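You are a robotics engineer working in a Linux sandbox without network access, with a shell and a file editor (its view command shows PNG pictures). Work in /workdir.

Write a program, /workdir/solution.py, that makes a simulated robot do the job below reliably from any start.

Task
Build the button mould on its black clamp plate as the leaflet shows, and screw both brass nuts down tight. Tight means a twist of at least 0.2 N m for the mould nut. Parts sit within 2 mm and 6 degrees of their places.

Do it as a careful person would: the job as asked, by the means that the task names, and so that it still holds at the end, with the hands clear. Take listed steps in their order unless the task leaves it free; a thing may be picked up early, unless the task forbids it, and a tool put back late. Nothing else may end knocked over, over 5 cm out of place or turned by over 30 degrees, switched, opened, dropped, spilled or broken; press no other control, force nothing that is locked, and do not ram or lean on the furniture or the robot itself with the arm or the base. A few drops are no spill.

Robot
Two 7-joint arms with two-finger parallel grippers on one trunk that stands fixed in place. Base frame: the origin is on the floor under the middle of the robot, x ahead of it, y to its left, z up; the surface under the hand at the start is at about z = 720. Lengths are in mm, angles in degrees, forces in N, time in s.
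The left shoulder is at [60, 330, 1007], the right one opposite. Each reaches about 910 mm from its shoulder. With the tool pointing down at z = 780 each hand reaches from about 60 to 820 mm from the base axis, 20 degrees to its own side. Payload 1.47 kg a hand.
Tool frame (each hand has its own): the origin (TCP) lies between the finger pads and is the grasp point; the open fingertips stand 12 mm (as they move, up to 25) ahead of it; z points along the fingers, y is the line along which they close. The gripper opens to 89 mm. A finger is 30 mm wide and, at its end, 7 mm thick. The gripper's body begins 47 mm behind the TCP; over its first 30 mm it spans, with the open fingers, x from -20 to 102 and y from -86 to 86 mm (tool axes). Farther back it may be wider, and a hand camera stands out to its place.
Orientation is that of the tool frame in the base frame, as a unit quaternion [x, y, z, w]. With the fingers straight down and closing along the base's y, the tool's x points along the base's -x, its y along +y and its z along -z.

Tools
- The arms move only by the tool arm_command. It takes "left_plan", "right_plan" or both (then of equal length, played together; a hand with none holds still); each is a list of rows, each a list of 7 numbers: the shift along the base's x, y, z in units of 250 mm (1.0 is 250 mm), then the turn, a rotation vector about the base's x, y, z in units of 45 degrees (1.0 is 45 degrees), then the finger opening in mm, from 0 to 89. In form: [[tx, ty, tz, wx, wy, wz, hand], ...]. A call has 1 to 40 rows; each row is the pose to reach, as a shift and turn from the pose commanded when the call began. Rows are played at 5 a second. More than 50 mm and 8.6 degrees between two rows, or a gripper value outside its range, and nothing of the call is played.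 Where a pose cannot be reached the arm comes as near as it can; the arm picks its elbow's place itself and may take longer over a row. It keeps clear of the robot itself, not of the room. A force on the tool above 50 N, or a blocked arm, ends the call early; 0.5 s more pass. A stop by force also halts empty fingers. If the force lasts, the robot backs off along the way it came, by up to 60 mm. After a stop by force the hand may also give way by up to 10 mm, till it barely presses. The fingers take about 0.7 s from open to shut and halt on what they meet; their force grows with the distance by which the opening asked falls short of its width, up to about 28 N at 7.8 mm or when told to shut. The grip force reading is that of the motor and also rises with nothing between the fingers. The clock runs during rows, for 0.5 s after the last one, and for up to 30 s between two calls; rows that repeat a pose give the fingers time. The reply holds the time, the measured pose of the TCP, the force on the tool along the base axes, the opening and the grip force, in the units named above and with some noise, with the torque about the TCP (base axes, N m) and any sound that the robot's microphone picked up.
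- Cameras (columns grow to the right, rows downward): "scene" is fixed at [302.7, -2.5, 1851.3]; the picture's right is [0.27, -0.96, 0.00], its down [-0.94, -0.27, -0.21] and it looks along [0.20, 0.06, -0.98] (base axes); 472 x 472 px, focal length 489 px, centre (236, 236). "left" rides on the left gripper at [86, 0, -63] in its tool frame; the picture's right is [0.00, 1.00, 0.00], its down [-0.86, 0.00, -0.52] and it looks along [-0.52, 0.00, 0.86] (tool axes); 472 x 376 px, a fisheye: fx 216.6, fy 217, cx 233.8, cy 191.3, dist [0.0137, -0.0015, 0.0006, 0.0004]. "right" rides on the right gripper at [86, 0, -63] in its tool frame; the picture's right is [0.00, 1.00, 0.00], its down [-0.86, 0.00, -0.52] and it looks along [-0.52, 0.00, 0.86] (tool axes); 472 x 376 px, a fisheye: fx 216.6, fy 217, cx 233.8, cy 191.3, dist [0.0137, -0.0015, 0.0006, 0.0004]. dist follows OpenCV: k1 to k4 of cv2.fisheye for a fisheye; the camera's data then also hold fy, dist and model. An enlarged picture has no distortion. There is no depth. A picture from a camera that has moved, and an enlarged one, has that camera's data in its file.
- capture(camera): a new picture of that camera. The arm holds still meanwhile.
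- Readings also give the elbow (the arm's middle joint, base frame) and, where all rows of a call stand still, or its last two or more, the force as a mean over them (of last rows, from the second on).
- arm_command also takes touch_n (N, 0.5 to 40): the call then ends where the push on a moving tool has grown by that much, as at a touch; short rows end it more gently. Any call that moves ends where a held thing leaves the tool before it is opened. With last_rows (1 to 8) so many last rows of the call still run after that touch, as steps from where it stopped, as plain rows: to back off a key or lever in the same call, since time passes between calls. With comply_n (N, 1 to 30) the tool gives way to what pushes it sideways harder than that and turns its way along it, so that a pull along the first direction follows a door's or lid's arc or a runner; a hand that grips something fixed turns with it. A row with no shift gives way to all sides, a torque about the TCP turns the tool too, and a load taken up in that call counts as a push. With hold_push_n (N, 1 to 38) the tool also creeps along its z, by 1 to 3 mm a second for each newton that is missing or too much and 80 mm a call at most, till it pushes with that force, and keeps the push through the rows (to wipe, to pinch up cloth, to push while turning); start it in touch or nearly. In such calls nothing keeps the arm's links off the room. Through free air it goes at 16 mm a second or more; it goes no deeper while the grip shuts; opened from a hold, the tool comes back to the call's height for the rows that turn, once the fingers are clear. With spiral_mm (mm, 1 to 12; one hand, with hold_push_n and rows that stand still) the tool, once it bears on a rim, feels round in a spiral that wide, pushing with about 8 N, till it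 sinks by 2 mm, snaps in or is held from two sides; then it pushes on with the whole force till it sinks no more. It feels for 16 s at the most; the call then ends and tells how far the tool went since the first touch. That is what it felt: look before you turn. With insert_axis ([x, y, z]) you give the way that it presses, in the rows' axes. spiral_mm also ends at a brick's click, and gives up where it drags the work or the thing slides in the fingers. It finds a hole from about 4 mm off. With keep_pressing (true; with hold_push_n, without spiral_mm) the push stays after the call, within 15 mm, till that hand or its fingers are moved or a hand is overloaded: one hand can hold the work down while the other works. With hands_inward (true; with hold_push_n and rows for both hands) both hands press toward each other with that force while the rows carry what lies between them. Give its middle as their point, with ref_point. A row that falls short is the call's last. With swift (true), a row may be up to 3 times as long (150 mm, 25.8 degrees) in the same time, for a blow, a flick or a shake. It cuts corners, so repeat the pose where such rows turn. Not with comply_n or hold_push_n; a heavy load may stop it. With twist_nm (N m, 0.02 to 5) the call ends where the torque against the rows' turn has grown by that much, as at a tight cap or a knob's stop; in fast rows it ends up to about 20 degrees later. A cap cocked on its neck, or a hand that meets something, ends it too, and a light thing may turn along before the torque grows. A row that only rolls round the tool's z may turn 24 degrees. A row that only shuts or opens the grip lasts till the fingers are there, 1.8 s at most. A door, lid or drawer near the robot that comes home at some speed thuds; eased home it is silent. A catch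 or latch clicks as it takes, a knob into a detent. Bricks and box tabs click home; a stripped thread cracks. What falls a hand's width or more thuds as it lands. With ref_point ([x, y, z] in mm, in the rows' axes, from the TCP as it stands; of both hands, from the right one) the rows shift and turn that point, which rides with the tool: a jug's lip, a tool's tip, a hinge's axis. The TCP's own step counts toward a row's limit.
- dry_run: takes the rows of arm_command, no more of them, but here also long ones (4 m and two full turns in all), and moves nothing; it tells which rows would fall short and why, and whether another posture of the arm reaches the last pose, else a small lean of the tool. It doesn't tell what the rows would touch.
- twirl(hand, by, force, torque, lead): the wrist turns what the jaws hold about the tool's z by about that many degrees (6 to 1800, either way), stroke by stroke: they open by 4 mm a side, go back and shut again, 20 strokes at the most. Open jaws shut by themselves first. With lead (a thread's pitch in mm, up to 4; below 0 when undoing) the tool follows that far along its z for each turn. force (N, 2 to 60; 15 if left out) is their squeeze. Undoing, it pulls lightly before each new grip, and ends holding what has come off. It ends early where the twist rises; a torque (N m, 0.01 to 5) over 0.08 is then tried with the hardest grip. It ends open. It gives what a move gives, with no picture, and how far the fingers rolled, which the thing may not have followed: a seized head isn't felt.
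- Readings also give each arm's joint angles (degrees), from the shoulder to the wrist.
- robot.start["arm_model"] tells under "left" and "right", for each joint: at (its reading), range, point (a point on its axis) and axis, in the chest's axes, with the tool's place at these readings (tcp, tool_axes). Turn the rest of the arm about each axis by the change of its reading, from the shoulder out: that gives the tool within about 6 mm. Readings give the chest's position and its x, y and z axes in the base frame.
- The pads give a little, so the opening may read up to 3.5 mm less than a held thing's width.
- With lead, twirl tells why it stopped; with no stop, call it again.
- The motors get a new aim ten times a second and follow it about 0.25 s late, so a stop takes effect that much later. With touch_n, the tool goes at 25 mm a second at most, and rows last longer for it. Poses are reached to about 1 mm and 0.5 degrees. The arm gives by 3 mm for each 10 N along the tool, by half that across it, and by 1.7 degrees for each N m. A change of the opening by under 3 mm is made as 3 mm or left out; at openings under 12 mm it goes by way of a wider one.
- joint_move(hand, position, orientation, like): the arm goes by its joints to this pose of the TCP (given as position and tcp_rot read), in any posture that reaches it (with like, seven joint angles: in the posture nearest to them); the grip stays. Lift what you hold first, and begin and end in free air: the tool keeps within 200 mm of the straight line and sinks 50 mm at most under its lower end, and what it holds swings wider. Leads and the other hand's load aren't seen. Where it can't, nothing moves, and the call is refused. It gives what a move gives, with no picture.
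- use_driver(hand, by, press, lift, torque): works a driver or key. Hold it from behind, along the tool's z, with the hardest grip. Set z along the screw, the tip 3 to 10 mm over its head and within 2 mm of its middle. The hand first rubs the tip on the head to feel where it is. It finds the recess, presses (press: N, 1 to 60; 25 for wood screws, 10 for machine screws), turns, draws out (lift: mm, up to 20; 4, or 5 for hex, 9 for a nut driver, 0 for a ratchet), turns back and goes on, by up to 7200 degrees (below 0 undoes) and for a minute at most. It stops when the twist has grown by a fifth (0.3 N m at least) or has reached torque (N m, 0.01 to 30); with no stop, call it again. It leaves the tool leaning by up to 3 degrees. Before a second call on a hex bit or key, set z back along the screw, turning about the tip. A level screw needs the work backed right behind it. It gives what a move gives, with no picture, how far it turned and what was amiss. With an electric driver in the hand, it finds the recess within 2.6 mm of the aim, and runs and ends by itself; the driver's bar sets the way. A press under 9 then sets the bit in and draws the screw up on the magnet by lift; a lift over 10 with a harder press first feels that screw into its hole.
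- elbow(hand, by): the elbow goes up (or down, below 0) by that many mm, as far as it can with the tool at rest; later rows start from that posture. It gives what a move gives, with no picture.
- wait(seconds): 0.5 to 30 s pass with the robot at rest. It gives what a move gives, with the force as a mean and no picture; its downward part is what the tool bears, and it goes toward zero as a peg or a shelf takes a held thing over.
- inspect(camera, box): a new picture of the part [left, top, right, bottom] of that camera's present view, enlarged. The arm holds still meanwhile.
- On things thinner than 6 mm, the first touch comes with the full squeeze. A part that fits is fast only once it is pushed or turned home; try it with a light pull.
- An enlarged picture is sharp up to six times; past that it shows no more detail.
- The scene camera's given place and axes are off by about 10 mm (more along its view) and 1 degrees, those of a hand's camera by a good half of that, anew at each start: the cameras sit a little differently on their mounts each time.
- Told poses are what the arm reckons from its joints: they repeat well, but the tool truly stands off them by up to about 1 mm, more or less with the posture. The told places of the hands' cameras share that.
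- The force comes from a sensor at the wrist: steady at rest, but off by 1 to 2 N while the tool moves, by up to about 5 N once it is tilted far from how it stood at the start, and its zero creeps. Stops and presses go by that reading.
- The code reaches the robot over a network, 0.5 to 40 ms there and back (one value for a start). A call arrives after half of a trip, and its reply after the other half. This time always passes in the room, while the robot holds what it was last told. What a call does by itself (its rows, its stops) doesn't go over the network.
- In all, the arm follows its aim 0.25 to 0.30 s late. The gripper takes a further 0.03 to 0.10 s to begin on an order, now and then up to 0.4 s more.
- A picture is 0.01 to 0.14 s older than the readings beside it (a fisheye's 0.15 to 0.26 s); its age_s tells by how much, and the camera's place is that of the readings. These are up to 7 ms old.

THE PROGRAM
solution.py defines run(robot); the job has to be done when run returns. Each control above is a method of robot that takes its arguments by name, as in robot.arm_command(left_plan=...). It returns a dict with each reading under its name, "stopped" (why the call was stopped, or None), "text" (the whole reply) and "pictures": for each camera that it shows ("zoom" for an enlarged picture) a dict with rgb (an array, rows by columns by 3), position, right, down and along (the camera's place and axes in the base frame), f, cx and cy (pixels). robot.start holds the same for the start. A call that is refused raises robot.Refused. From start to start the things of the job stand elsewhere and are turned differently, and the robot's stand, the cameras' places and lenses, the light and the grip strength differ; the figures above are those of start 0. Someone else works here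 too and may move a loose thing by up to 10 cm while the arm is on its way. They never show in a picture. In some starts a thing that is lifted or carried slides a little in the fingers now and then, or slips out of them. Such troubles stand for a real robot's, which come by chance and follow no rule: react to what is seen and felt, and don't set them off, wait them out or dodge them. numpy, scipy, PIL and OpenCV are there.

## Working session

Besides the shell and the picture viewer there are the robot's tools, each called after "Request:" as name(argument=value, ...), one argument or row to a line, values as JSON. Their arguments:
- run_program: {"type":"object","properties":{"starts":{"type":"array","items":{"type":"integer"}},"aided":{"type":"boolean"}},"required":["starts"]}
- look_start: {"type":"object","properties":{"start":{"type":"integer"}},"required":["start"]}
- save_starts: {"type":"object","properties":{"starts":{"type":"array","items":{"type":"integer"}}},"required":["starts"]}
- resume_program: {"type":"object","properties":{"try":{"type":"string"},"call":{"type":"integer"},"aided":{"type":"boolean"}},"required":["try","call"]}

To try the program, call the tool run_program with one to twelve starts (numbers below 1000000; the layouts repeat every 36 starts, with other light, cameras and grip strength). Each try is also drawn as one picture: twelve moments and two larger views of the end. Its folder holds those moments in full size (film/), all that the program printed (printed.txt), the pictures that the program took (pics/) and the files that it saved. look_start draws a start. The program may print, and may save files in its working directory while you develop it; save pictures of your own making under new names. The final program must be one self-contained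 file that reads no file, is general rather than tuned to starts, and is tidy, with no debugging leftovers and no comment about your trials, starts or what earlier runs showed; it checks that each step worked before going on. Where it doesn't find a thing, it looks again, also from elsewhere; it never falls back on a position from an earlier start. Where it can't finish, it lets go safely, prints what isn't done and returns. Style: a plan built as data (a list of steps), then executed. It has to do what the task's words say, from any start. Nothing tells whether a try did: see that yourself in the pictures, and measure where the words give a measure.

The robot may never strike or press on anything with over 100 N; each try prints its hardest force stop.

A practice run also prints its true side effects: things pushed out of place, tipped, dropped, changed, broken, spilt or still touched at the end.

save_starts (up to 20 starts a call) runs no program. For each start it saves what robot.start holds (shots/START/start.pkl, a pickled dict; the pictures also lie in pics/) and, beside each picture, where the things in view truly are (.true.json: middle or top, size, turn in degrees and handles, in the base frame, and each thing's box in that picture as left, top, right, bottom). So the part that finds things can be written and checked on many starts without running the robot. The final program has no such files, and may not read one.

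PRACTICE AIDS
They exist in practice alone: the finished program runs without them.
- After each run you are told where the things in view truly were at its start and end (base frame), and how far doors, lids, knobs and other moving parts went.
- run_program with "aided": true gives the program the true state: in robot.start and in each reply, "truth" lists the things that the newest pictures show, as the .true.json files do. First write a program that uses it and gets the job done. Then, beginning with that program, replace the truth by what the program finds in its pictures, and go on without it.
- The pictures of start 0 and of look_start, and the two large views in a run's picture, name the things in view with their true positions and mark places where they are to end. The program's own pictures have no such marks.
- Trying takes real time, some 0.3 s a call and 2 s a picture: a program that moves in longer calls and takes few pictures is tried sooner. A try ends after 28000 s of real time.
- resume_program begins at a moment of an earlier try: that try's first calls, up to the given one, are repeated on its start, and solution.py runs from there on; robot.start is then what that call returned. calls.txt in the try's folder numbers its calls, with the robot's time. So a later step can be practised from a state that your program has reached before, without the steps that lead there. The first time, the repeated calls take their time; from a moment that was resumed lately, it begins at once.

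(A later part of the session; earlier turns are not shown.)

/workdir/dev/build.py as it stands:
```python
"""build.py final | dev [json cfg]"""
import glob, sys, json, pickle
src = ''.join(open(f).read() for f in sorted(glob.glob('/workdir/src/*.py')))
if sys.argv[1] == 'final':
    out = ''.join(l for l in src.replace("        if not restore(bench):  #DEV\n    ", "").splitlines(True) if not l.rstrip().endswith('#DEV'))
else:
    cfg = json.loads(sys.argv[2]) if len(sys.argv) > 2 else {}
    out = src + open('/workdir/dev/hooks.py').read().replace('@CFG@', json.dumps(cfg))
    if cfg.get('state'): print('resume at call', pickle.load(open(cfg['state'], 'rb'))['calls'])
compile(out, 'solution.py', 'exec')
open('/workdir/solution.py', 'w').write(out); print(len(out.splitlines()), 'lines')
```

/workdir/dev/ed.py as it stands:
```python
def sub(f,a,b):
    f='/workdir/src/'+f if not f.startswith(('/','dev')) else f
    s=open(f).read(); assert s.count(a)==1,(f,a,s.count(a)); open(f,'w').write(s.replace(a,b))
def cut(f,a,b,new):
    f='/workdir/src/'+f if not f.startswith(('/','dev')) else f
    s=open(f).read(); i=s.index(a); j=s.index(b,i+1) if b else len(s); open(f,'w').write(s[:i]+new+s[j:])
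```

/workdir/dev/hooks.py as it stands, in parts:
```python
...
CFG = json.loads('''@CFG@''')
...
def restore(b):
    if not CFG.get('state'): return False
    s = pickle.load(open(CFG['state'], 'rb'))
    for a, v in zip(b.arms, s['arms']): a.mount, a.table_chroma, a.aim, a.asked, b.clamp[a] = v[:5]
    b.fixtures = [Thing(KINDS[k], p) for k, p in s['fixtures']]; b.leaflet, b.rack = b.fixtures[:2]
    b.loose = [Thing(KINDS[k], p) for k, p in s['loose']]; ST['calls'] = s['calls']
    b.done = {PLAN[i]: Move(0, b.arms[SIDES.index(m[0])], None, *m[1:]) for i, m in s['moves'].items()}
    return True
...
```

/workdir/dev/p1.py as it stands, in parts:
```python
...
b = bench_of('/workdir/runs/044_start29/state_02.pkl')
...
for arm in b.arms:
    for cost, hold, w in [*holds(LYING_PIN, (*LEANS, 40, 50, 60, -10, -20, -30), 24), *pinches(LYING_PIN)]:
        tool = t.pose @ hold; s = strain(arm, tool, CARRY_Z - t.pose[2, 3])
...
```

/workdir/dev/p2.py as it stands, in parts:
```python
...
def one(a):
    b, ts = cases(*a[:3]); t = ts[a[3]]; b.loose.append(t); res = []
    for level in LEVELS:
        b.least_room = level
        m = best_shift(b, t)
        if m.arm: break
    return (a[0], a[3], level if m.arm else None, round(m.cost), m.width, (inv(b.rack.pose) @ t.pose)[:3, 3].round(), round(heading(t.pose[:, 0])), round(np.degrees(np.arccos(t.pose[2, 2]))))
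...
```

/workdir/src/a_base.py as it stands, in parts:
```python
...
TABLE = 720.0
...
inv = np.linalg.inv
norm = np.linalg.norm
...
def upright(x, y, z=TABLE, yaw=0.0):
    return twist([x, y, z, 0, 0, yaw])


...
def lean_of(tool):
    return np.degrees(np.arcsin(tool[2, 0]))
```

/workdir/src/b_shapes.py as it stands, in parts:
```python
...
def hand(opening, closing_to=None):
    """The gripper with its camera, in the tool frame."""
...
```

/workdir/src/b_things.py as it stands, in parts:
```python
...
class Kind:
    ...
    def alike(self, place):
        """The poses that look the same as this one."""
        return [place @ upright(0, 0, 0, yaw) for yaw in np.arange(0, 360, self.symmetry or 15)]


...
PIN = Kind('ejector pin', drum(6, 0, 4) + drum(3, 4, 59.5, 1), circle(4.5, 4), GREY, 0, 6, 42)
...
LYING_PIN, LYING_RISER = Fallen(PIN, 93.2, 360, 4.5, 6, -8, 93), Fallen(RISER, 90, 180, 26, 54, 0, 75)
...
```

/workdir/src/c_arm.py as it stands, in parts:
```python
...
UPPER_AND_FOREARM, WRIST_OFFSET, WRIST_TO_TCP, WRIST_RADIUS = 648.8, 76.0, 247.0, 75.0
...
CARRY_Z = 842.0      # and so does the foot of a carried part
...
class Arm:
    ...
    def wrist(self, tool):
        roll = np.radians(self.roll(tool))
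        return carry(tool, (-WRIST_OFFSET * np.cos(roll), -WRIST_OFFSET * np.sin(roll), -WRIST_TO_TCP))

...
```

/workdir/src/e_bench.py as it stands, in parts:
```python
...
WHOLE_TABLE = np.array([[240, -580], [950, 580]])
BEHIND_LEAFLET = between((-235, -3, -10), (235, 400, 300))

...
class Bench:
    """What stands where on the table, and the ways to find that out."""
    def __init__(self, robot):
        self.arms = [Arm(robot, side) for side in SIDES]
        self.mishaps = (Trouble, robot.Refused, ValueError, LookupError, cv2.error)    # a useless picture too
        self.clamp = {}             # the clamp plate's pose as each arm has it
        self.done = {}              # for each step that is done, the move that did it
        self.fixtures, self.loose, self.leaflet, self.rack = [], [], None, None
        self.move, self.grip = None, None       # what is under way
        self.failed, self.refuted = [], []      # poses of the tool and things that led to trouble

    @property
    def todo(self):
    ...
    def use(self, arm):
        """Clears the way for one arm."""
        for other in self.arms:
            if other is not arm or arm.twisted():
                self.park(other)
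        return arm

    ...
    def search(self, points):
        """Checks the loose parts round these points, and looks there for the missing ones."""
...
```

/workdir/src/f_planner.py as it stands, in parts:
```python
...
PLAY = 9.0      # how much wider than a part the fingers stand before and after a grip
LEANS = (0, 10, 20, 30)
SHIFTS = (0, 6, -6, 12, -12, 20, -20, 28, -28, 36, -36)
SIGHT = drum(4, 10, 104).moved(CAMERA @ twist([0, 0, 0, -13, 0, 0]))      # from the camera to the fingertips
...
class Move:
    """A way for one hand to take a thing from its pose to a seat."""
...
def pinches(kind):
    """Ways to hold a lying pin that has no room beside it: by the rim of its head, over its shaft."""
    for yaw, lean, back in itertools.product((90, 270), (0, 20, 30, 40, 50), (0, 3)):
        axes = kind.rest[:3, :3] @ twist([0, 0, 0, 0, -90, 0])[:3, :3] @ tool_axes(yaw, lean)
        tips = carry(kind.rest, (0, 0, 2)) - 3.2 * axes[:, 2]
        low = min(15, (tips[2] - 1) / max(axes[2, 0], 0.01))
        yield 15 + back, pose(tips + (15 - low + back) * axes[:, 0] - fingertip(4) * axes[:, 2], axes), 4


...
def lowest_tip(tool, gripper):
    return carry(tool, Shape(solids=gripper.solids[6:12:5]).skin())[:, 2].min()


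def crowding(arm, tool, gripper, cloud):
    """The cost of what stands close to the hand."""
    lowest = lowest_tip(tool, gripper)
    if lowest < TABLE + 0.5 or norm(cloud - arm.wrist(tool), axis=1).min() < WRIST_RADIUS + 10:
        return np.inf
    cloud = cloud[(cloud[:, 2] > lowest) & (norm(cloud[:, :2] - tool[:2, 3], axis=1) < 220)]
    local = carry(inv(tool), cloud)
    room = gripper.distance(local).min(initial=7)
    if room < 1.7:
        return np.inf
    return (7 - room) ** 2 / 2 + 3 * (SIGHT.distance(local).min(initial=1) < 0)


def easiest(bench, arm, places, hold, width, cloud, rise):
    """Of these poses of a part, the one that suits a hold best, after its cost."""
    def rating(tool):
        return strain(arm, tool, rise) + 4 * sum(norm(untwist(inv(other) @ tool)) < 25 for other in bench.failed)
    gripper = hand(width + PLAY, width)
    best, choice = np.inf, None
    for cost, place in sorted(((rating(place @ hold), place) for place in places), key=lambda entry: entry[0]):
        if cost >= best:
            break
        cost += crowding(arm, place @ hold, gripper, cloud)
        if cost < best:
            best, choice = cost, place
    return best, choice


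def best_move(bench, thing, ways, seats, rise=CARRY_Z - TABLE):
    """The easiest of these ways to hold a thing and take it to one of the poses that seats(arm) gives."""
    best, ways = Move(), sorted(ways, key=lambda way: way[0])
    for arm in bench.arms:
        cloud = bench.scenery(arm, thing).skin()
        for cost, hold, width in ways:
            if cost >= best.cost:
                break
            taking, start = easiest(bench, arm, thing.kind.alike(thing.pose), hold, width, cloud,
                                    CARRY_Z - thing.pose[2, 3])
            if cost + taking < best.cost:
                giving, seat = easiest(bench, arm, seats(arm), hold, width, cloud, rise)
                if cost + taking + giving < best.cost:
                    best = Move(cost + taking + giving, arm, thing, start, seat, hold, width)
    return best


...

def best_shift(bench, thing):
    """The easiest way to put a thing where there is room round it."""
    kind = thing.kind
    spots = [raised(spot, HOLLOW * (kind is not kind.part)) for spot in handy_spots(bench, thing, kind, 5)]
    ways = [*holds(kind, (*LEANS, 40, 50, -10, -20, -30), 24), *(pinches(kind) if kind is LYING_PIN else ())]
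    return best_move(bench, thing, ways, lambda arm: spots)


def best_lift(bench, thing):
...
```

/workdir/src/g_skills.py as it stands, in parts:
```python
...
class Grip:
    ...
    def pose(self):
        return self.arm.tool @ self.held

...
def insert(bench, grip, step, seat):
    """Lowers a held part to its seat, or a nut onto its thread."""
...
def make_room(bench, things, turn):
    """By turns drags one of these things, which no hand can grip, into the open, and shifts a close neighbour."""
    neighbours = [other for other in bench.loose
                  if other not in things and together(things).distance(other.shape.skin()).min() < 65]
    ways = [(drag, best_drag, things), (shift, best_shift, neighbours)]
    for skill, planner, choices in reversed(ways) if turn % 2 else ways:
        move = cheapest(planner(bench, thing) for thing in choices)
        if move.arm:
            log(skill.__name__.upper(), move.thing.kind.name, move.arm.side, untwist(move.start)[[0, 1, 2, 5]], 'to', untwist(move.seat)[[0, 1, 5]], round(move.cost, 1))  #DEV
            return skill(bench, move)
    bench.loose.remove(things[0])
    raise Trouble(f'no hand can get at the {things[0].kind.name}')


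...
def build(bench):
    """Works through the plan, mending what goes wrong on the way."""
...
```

```bash
cd /workdir && python - <<'EOF'
import sys; sys.path.insert(0, 'dev')
from ed import sub
sub('f_planner.py', '''def crowding(arm, tool, gripper, cloud):
    """The cost of what stands close to the hand."""''', '''def crowding(arm, tool, gripper, cloud, least_room=ROOM):
    """The cost of what stands close to the hand."""''')
sub('f_planner.py', "    if room < 1.7:\n", "    if room < least_room:\n")
sub('f_planner.py', "        cost += crowding(arm, place @ hold, gripper, cloud)\n", "        cost += crowding(arm, place @ hold, gripper, cloud, bench.least_room)\n")
sub('e_bench.py', "BEHIND_LEAFLET = between", "ROOM = 1.7      # that the hand keeps round itself\nBEHIND_LEAFLET = between")
sub('e_bench.py', "        self.failed, self.refuted = [], []      # poses of the tool and things that led to trouble\n", "        self.failed, self.refuted = [], []      # poses of the tool and things that led to trouble\n        self.least_room = ROOM      # less where there is no other way to get at a part\n")
EOF
OMP_NUM_THREADS=1 OPENBLAS_NUM_THREADS=1 timeout 560 python dev/p2.py '[1.7,0.2,-1.3]' 035_start41/state_01.pkl 044_start29/state_01.pkl 036_start40/state_01.pkl 036_start42/state_01.pkl
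```

```text
multiprocessing.pool.RemoteTraceback: 
"""
Traceback (most recent call last):
  File "/workdir/dev/p2.py", line 16, in one
    return (a[0], a[3], level if m.arm else None, round(m.cost), m.width, (inv(b.rack.pose) @ t.pose)[:3, 3].round(), round(heading(t.pose[:, 0])), round(np.degrees(np.arccos(t.pose[2, 2]))))
                                                  ~~~~~^^^^^^^^
OverflowError: cannot convert float infinity to integer
"""

The above exception was the direct cause of the following exception:

Traceback (most recent call last):
  File "/workdir/dev/p2.py", line 20, in <module>
    with Pool(2) as p: R = p.map(one, jobs, 1)
                           ~~~~~^^^^^^^^^^^^^^
OverflowError: cannot convert float infinity to integer
```

```bash
cd /workdir && sed -i 's/round(m.cost), m.width/m.cost, m.width/' dev/p2.py && OMP_NUM_THREADS=1 OPENBLAS_NUM_THREADS=1 timeout 560 python dev/p2.py '[1.7,0.2,-1.3]' 035_start41/state_01.pkl 044_start29/state_01.pkl 036_start40/state_01.pkl 036_start42/state_01.pkl
```

```text
035_start41/state_01.pkl Counter({1.7: 28, 0.2: 1, None: 1}) pinch 8
     5 [63. 27.  0.] -90 0
044_start29/state_01.pkl Counter({1.7: 26, None: 2, 0.2: 1, -1.3: 1}) pinch 8
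     5 [63. 27.  0.] -90 0
     21 [103.  -9.   0.] -29 0
036_start40/state_01.pkl Counter({1.7: 22, -1.3: 3, None: 3, 0.2: 2}) pinch 10
     5 [63. 27.  0.] -90 0
     6 [66. 66.  0.] 100 0
     18 [-34. -25.  10.] 56 22
036_start42/state_01.pkl Counter({1.7: 17, None: 9, 0.2: 3, -1.3: 1}) pinch 13
     0 [ 84. -27.  10.] -19 19
     1 [ 41. -31.   9.] -63 17
     4 [ 74. -20.  13.] 145 26
     5 [63. 27.  0.] -90 0
     7 [66. 66.  0.] 100 0
     8 [97. -7. 12.] -137 24
     19 [-35. -25.  10.] 55 18
     21 [103.  -9.   0.] -29 0
     24 [ 50. -22.  12.] 134 24
313.5800495147705
```

```bash
cd /workdir && python - <<'EOF'
import sys; sys.path.insert(0, 'dev')
from ed import sub
sub('f_planner.py', """    best, ways = Move(), sorted(ways, key=lambda way: way[0])
""", """    best, ways, starts = Move(), sorted(ways, key=lambda way: way[0]), thing.kind.alike(thing.pose)
    if thing.kind is LYING_PIN:     # the hand may as well come tilted round its axis
        rest = LYING_PIN.rest
        starts += [thing.pose @ rest @ upright(0, 0, 0, spin) @ inv(rest) for spin in (10, -10, 20, -20, 30, -30)]
""")
sub('f_planner.py', """            taking, start = easiest(bench, arm, thing.kind.alike(thing.pose), hold, width, cloud,
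                                    CARRY_Z - thing.pose[2, 3])
""", """            taking, start = easiest(bench, arm, starts, hold, width, cloud, CARRY_Z - thing.pose[2, 3])
""")
sub('f_planner.py', "(0, 20, 30, 40, 50), (0, 3)):", "(0, 10, 20, 30, 40, 50), (0, 3, -12)):")
sub('f_planner.py', "        yield 15 + back, pose", "        if lean == 0 or back >= 0:\n            yield 15 + abs(back), pose")
sub('f_planner.py', "(*LEANS, 40, 50, -10, -20, -30)", "(*LEANS, 40, 50, 60, -10, -20, -30)")
EOF
OMP_NUM_THREADS=1 OPENBLAS_NUM_THREADS=1 timeout 575 python dev/p2.py '[1.7,-1.3]' 044_start29/state_01.pkl 036_start40/state_01.pkl 036_start42/state_01.pkl
```

```text
044_start29/state_01.pkl Counter({1.7: 28, None: 2}) pinch 8
     5 [63. 27.  0.] -90 0
     21 [103.  -9.   0.] -29 0
036_start40/state_01.pkl Counter({1.7: 28, -1.3: 2}) pinch 10
036_start42/state_01.pkl Counter({1.7: 22, None: 6, -1.3: 2}) pinch 12
     0 [ 84. -27.  10.] -19 19
     1 [ 41. -31.   9.] -63 17
     5 [63. 27.  0.] -90 0
     7 [66. 66.  0.] 100 0
     19 [-35. -25.  10.] 55 18
     21 [103.  -9.   0.] -29 0
336.11707282066345
```

```bash
cd /workdir && python - <<'EOF'
import sys; sys.path.insert(0, 'dev')
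from ed import sub
sub('e_bench.py', "ROOM = 1.7      # that the hand keeps round itself\n", "")
sub('e_bench.py', "        self.least_room = ROOM      # less where there is no other way to get at a part\n", "")
sub('f_planner.py', "LEANS = (0, 10, 20, 30)\n", "ROOM = 1.7      # that the hand keeps round itself\nLEANS = (0, 10, 20, 30)\n")
sub('f_planner.py', "def easiest(bench, arm, places, hold, width, cloud, rise):", "def easiest(bench, arm, places, hold, width, cloud, rise, least_room=ROOM):")
sub('f_planner.py', "cloud, bench.least_room)", "cloud, least_room)")
sub('f_planner.py', "def best_move(bench, thing, ways, seats, rise=CARRY_Z - TABLE):", "def best_move(bench, thing, ways, seats, rise=CARRY_Z - TABLE, least_room=ROOM):")
sub('f_planner.py', "cloud, CARRY_Z - thing.pose[2, 3])\n", "cloud, CARRY_Z - thing.pose[2, 3], least_room)\n")
sub('f_planner.py', "def best_shift(bench, thing):", "def best_shift(bench, thing, least_room=ROOM):")
sub('f_planner.py', "(*LEANS, 40, 50, 60, -10, -20, -30)", "(*LEANS, 40, 50, -10, -20, -30)")
sub('f_planner.py', """    return best_move(bench, thing, ways, lambda arm: spots)

""", """    return best_move(bench, thing, ways, lambda arm: spots, least_room=least_room)


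def tight_shift(bench, thing):
    \"\"\"The same, where a finger may brush against what lies beside the thing.\"\"\"
    return best_shift(bench, thing, ROOM - 3)

""")
sub('f_planner.py', """    for yaw, lean, back in itertools.product((90, 270), (0, 10, 20, 30, 40, 50), (0, 3, -12)):
""", """    for yaw, (lean, back) in itertools.product((90, 270), [(0, -12), *itertools.product(range(0, 60, 10), (0, 3))]):
""")
sub('f_planner.py', "        if lean == 0 or back >= 0:\n            yield 15", "        yield 15")
sub('g_skills.py', '''    """By turns drags one of these things, which no hand can grip, into the open, and shifts a close neighbour."""
''', '''    """For things that no hand can grip freely. By turns: drags one into the open, shifts a close
    neighbour, and takes one with the fingers brushing against what is beside it."""
''')
sub('g_skills.py', '''    ways = [(drag, best_drag, things), (shift, best_shift, neighbours)]
    for skill, planner, choices in reversed(ways) if turn % 2 else ways:
''', '''    ways = [(drag, best_drag, things), (shift, best_shift, neighbours), (shift, tight_shift, things)]
    for skill, planner, choices in ways[turn % 3:] + ways[:turn % 3]:
''')
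sub('dev/p2.py', "        b.least_room = level\n        m = best_shift(b, t)", "        m = best_shift(b, t, level)")
EOF
cat >> dev/p1.py <<'EOF'
print('====')
for level in (1.7, -1.3):
    t0 = time.time(); m = best_shift(b, t, level); print(level, m.cost, m.arm and (m.arm.side, m.width, lean_of(m.hold), lean_of(m.start @ m.hold), np.degrees(np.arcsin((m.start @ m.hold)[2, 1])), m.hold[:3, 3]), time.time() - t0)
EOF
python dev/p1.py | sed -n '/====/,$p'; OMP_NUM_THREADS=1 OPENBLAS_NUM_THREADS=1 timeout 500 python dev/p2.py '[1.7,-1.3]' 044_start29/state_01.pkl 036_start40/state_01.pkl 036_start42/state_01.pkl
```

```text
====
1.7 inf None 4.828330039978027
-1.3 47.88581251686498 ('right', 4, np.float64(49.89364912486378), np.float64(37.61912050348722), np.float64(-18.262889942194068), array([-26.34, -15.63,  30.5 ])) 5.035357475280762
044_start29/state_01.pkl Counter({1.7: 28, None: 2}) pinch 8
     5 [63. 27.  0.] -90 0
     21 [103.  -9.   0.] -29 0
036_start40/state_01.pkl Counter({1.7: 27, -1.3: 3}) pinch 11
036_start42/state_01.pkl Counter({1.7: 20, None: 7, -1.3: 3}) pinch 13
     0 [ 84. -27.  10.] -19 19
     1 [ 41. -31.   9.] -63 17
     5 [63. 27.  0.] -90 0
     7 [66. 66.  0.] 100 0
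     19 [-35. -25.  10.] 55 18
     21 [103.  -9.   0.] -29 0
     24 [ 50. -22.  12.] 134 24
424.0490918159485
```

```bash
cd /workdir && python - <<'EOF'
import sys; sys.path.insert(0, 'dev')
from ed import sub
sub('f_planner.py', "(*LEANS, 40, 50, -10, -20, -30)", "(*LEANS, 40, 50, 60, -10, -20, -30)")
sub('f_planner.py', """    lowest = lowest_tip(tool, gripper)
    if lowest < TABLE + 0.5 or norm(cloud - arm.wrist(tool), axis=1).min() < WRIST_RADIUS + 10:
""", """    lowest, wrist = lowest_tip(tool, gripper), arm.wrist(tool)
    if lowest < TABLE + 0.5 or norm(cloud - wrist, axis=1).min(initial=wrist[2] - TABLE) < WRIST_RADIUS + 10:
""")
EOF
python dev/p1.py | sed -n '/====/,$p'; sed -n 128,137p runs/043_start29/calls.txt | tr '\n' ';'; cat > dev/x9.py <<'EOF'
def exp(robot):
    b = Bench(robot); restore(b); ST['calls'] = CFG['call']
    b.loose = [t for t in b.loose if t.kind is not PIN]
    for a in b.arms: a.aim, a.asked = a.tool, a.opening
    ST['truth'] = []
    b.search([np.array([*CFG['at'], 720.])])
    build(b); b.use(None)
EOF
python dev/build.py dev '{"state":"/workdir/runs/044_start29/state_02.pkl","call":142,"at":[800,10],"exp":"/workdir/dev/x9.py","stop":3}'
```

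```text
====
1.7 36.376469498705774 ('left', 6, np.float64(59.99999999999999), np.float64(43.90405958124467), np.float64(9.491499927181069), array([-9.33,  0.  , 26.3 ])) 5.73253870010376
-1.3 36.376469498705774 ('left', 6, np.float64(59.99999999999999), np.float64(43.90405958124467), np.float64(9.491499927181069), array([-9.33,  0.  , 26.3 ])) 6.311807632446289
128 207.4 s arm_command;129 208.6 s arm_command;130 210.6 s arm_command;131 210.6 s inspect;132 212.4 s arm_command;133 212.4 s inspect;134 213.8 s arm_command;135 213.9 s inspect;136 215.6 s arm_command;137 215.6 s inspect;resume at call 118
2064 lines
```

Request:
resume_program(
  try="043_start29",
  call=142,
  aided=true,
)

```text
start 29: the program ran to its end; ended at 624 s after 160 calls; force stops 0; side effects: none; picture: runs/045_start29/film.png
truly, at the start (base frame, mm): ejector plate middle [534.0, -68.0, 725.0], turned -6.0 degrees; retainer plate middle [467.0, 305.0, 725.0], turned 8.0 degrees; core plate middle [678.0, 351.0, 729.0], turned 120.0 degrees; cavity plate middle [601.0, -314.0, 731.0], turned 81.0 degrees; riser block middle [590.0, 208.0, 738.0], turned 159.0 degrees; ejector pin middle [785.0, 82.0, 754.0], turned -90.0 degrees; return spring middle [680.0, 241.0, 728.0], turned -162.0 degrees; core insert middle [525.0, -300.0, 730.0], turned 33.0 degrees; guide pillar middle [772.0, 232.0, 738.0], turned -30.0 degrees; riser block middle [682.0, 159.0, 738.0], turned 99.0 degrees; ejector pin middle [785.0, 34.0, 754.0], turned -90.0 degrees; return spring middle [736.0, 79.0, 728.0], turned -3.0 degrees; core insert middle [529.0, -153.0, 730.0], turned 127.0 degrees; guide pillar middle [748.0, 153.0, 738.0], turned -45.0 degrees; sprue bush middle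 [816.0, -238.0, 737.0], turned 124.0 degrees; locating ring middle [686.0, -193.0, 725.0], turned 85.0 degrees
truly, at the end (base frame, mm): ejector plate middle [660.0, 0.0, 739.0], turned -90.0 degrees; retainer plate middle [467.0, 305.0, 725.0], turned 8.0 degrees; core plate middle [678.0, 351.0, 729.0], turned 120.0 degrees; cavity plate middle [601.0, -314.0, 731.0], turned 81.0 degrees; riser block middle [590.0, 208.0, 738.0], turned 159.0 degrees; ejector pin middle [660.0, 17.0, 770.0], turned -75.0 degrees; return spring middle [680.0, 241.0, 728.0], turned -162.0 degrees; core insert middle [525.0, -300.0, 730.0], turned 33.0 degrees; guide pillar middle [772.0, 232.0, 738.0], turned -30.0 degrees; riser block middle [682.0, 159.0, 738.0], turned 99.0 degrees; ejector pin middle [660.0, -17.0, 770.0], turned -12.0 degrees; return spring middle [736.0, 79.0, 728.0], turned -3.0 degrees; core insert middle [529.0, -153.0, 730.0], turned 127.0 degrees; guide pillar middle [748.0, 153.0, 738.0], turned -45.0 degrees; sprue bush middle [816.0, -238.0, 737.0], turned 124.0 degrees; locating ring middle [686.0, -193.0, 725.0], turned 85.0 degrees
Trouble with the ejector pin: the fingers missed the fallen ejector pin.
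Trouble with the ejector pin: the left hand did not get there (stopped in row 3 (left hand): the held thing left the tool; the commanded pose is now the measured one).
EXC SystemError('dev stop')
```

```bash
cd /workdir && cut -c1-170 runs/045_start29/log.txt | head -50
```

```text
[147 219]   rated [('ejector pin', 0.6, 0.42, 786, -13, 724, 90), ('fallen ejector pin', 0.33, 0.65, 818, -11, 729, -49), ('ejector pin', 0.6, 0.34, 785, 35, 724, 90), ('
[154 248]    close fallen ejector pin 0.3 0.62 [818. -11. 735.] 112 true [([819.0, -12.0, 733.0], 110)]
[154 248] stock 16 of 16 gone [] new [('fallen ejector pin', 817, -11, 730, -47)]
[154 248] checkpoint 2 real 239 cpu 60
[154 248] CHOICE inf inf 24.1
[154 248] SHIFT fallen ejector pin right [816.51 -11.14 -44.4 ] lean 50 to [ 475.  -75. -120.]
[156 280]   overhead [ 0.61 -0.18 -1.75] 0.87
[159 287]   hover [0.96 0.38 1.01] 0.89
[161 291]   shut 0.0 [ 0.14  0.42 -0.65  0.16 -0.19  0.08] [-1.1  0.   0.3] [-0.03 -0.12 -0.09]
[162 292] TROUBLE the fingers missed the fallen ejector pin
[167 301]   check 0 [-0.66  0.66 -1.48  0.39  0.85 -0.  ] 0.96
[167 301] REVIEW ejector pin True True
[173 309]   rated [('fallen ejector pin', 0.21, 0.65, 680, -101, 720, -179), ('ejector pin', 0.6, 0.34, 786, -62, 724, 90), ('fallen ejector pin', 0.17, 0.52, 638, -101, 
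[179 332]    close ejector pin 0.38 0.21 [697. -87. 767.] 0 true []
[185 367]    close fallen ejector pin 0.3 0.34 [800. -39. 734.] 74 true [([819.0, -12.0, 733.0], 110)]
[192 408]    close fallen ejector pin 0.2 0.76 [819. -12. 733.] 110 true [([819.0, -12.0, 733.0], 110)]
[192 408] stock 16 of 16 gone [] new [('fallen ejector pin', 818, -11, 728, -49)]
[192 408] CHOICE inf inf 43.2
[192 408] SHIFT fallen ejector pin left [817.76 -11.57 -47.37] lean 60 to [460.  75. -90.]
[194 421]   overhead [-0.05  0.13 -0.07] 0.72
[197 428]   hover [ 0.13  1.57 -2.22] 0.72
[199 432]   shut 6.0 [ 0.45 -0.03  0.09 -0.01  0.01 -0.09] [ 0.  -0.3  0.6] [-0.01  0.03  0.01]
[200 432]   noted [-0.16  0.23 -0.    0.   -0.    0.9 ]  6.0 truth [0.36 0.06 0.99] tilt 110
[204 443]   in hand [-0.09 -0.04  0.27 -0.02  0.14  0.01] (0, 0, 0, 0.96) 6.0 truth [0.25 0.08 0.27] tilt 94
[206 447]     set down [-0.06 -0.07 -4.63] [ 0.  -0.1  0.9]
[213 454] stock 16 of 16 gone [] new []
[213 454] CHOICE inf 0.0 0.4
[213 454] LIFT fallen ejector pin left [460.22  75.32 720.    -0.    -0.   -90.23] to [434.44 -28.81 750.01] roll -47 88
[218 467]   overhead [ 0.3   0.01 -0.2 ] 0.66
[221 475]   hover [-0.26 -0.13 -0.18] 0.72
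[223 479]   shut 6.0 [ 0.57  0.05  0.05 -0.12  0.1  -0.16] [-0.1 -0.3  0. ] [ 0.04 -0.03 -0.01]
[224 479]   noted [ 0.36  0.05  0.   -0.   -0.    0.06]  6.0 truth [ 0.74 -0.14  0.4 ] tilt 93
[225 480]     !stopped arm_command stopped in row 3 (left hand): the held thing left the tool; the commanded pose is now the measured one
[225 480] TROUBLE the left hand did not get there (stopped in row 3 (left hand): the held thing left the tool; the commanded pose is now the measured one)
[230 487]   check 0 [ 0.08  0.39 -0.49  0.47  0.56  0.  ] 0.84
[230 487] REVIEW ejector pin True True
[235 490]   rated [('fallen ejector pin', 0.34, 0.57, 461, 74, 720, -90), ('ejector pin', 0.23, 0.47, 461, 101, 720, 0), ('fallen ejector pin', 0.34, 0.34, 460, 74, 720, 
[241 502]    close fallen ejector pin 0.34 0.74 [461.  74. 725.] 93 true [([461.0, 73.0, 724.0], 93)]
[241 502] stock 16 of 16 gone [] new [('fallen ejector pin', 461, 74, 720, -90)]
[241 502] CHOICE inf 4.0 0.4
[241 502] LIFT fallen ejector pin left [460.99  73.83 720.    -0.    -0.   -90.46] to [553.98  17.3  750.01] roll -47 88
[243 513]   overhead [ 0.23 -0.68 -0.32] 0.8
[246 521]   hover [-0.45  0.44  0.31] 0.79
[248 524]   shut 6.0 [-0.41 -0.37  0.04 -0.22 -0.08 -0.06] [-0.2 -0.3  0.2] [ 0.02 -0.03 -0.02]
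[249 524]   noted [-1.17  0.28  0.   -0.    0.    0.43]  6.0 truth [ 1.88 -0.02  0.33] tilt 93
[253 537]   in hand [-0.05 -0.01  0.01 -0.04 -0.03 -0.06] (0, 0, 0, 0.96) 6.0 truth [ 0.37 -0.09 -0.29] tilt 1
[255 540]     set down [ 0.56 -0.03 -0.83] [-0.4 -0.5  0.7]
[262 548] stock 16 of 16 gone [] new []
[262 548] STEP ejector pin (-17, 0, 20) right 1.0 [551.21  13.63 720.    30.1 ] lean 0 hold [ 0.    0.   66.63] yaw at seat 45
[267 558]   overhead [-0.22  2.47 -0.  ] 0.97
```

```bash
cd /workdir && python dev/build.py final && md5sum solution.py /tmp/final_v2.py && wc -l solution.py && awk 'length>120' solution.py | wc -l && grep -n -i -E "DEV|debug|truth|start [0-9]|trial|open\(" solution.py | head -20; diff <(cat /tmp/final_v2.py) solution.py
```

```text
1886 lines
02ad3753e9265d1106ca90ebba98817f  solution.py
1288b222a0e89388901c6c9985e53be2  /tmp/final_v2.py
1886 solution.py
0
1225a1226
> ROOM = 1.7      # that the hand keeps round itself
1289c1290
<     for yaw, lean, back in itertools.product((90, 270), (0, 20, 30, 40, 50), (0, 3)):
---
>     for yaw, (lean, back) in itertools.product((90, 270), [(0, -12), *itertools.product(range(0, 60, 10), (0, 3))]):
1293c1294
<         yield 15 + back, pose(tips + (15 - low + back) * axes[:, 0] - fingertip(4) * axes[:, 2], axes), 4
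---
>         yield 15 + abs(back), pose(tips + (15 - low + back) * axes[:, 0] - fingertip(4) * axes[:, 2], axes), 4
1310c1311
< def crowding(arm, tool, gripper, cloud):
---
> def crowding(arm, tool, gripper, cloud, least_room=ROOM):
1312,1313c1313,1314
<     lowest = lowest_tip(tool, gripper)
<     if lowest < TABLE + 0.5 or norm(cloud - arm.wrist(tool), axis=1).min() < WRIST_RADIUS + 10:
---
>     lowest, wrist = lowest_tip(tool, gripper), arm.wrist(tool)
>     if lowest < TABLE + 0.5 or norm(cloud - wrist, axis=1).min(initial=wrist[2] - TABLE) < WRIST_RADIUS + 10:
1318c1319
<     if room < 1.7:
---
>     if room < least_room:
1323c1324
< def easiest(bench, arm, places, hold, width, cloud, rise):
---
> def easiest(bench, arm, places, hold, width, cloud, rise, least_room=ROOM):
1332c1333
<         cost += crowding(arm, place @ hold, gripper, cloud)
---
>         cost += crowding(arm, place @ hold, gripper, cloud, least_room)
1338c1339
< def best_move(bench, thing, ways, seats, rise=CARRY_Z - TABLE):
---
> def best_move(bench, thing, ways, seats, rise=CARRY_Z - TABLE, least_room=ROOM):
1340c1341,1344
<     best, ways = Move(), sorted(ways, key=lambda way: way[0])
---
>     best, ways, starts = Move(), sorted(ways, key=lambda way: way[0]), thing.kind.alike(thing.pose)
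>     if thing.kind is LYING_PIN:     # the hand may as well come tilted round its axis
>         rest = LYING_PIN.rest
>         starts += [thing.pose @ rest @ upright(0, 0, 0, spin) @ inv(rest) for spin in (10, -10, 20, -20, 30, -30)]
1346,1347c1350
<             taking, start = easiest(bench, arm, thing.kind.alike(thing.pose), hold, width, cloud,
<                                     CARRY_Z - thing.pose[2, 3])
---
>             taking, start = easiest(bench, arm, starts, hold, width, cloud, CARRY_Z - thing.pose[2, 3], least_room)
1405c1408
< def best_shift(bench, thing):
---
> def best_shift(bench, thing, least_room=ROOM):
1409,1410c1412,1418
<     ways = [*holds(kind, (*LEANS, 40, 50, -10, -20, -30), 24), *(pinches(kind) if kind is LYING_PIN else ())]
<     return best_move(bench, thing, ways, lambda arm: spots)
---
>     ways = [*holds(kind, (*LEANS, 40, 50, 60, -10, -20, -30), 24), *(pinches(kind) if kind is LYING_PIN else ())]
>     return best_move(bench, thing, ways, lambda arm: spots, least_room=least_room)
> 
> 
> def tight_shift(bench, thing):
>     """The same, where a finger may brush against what lies beside the thing."""
>     return best_shift(bench, thing, ROOM - 3)
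1754c1762,1763
<     """By turns drags one of these things, which no hand can grip, into the open, and shifts a close neighbour."""
---
>     """For things that no hand can grip freely. By turns: drags one into the open, shifts a close
>     neighbour, and takes one with the fingers brushing against what is beside it."""
1757,1758c1766,1767
<     ways = [(drag, best_drag, things), (shift, best_shift, neighbours)]
<     for skill, planner, choices in reversed(ways) if turn % 2 else ways:
---
>     ways = [(drag, best_drag, things), (shift, best_shift, neighbours), (shift, tight_shift, things)]
>     for skill, planner, choices in ways[turn % 3:] + ways[:turn % 3]:
```

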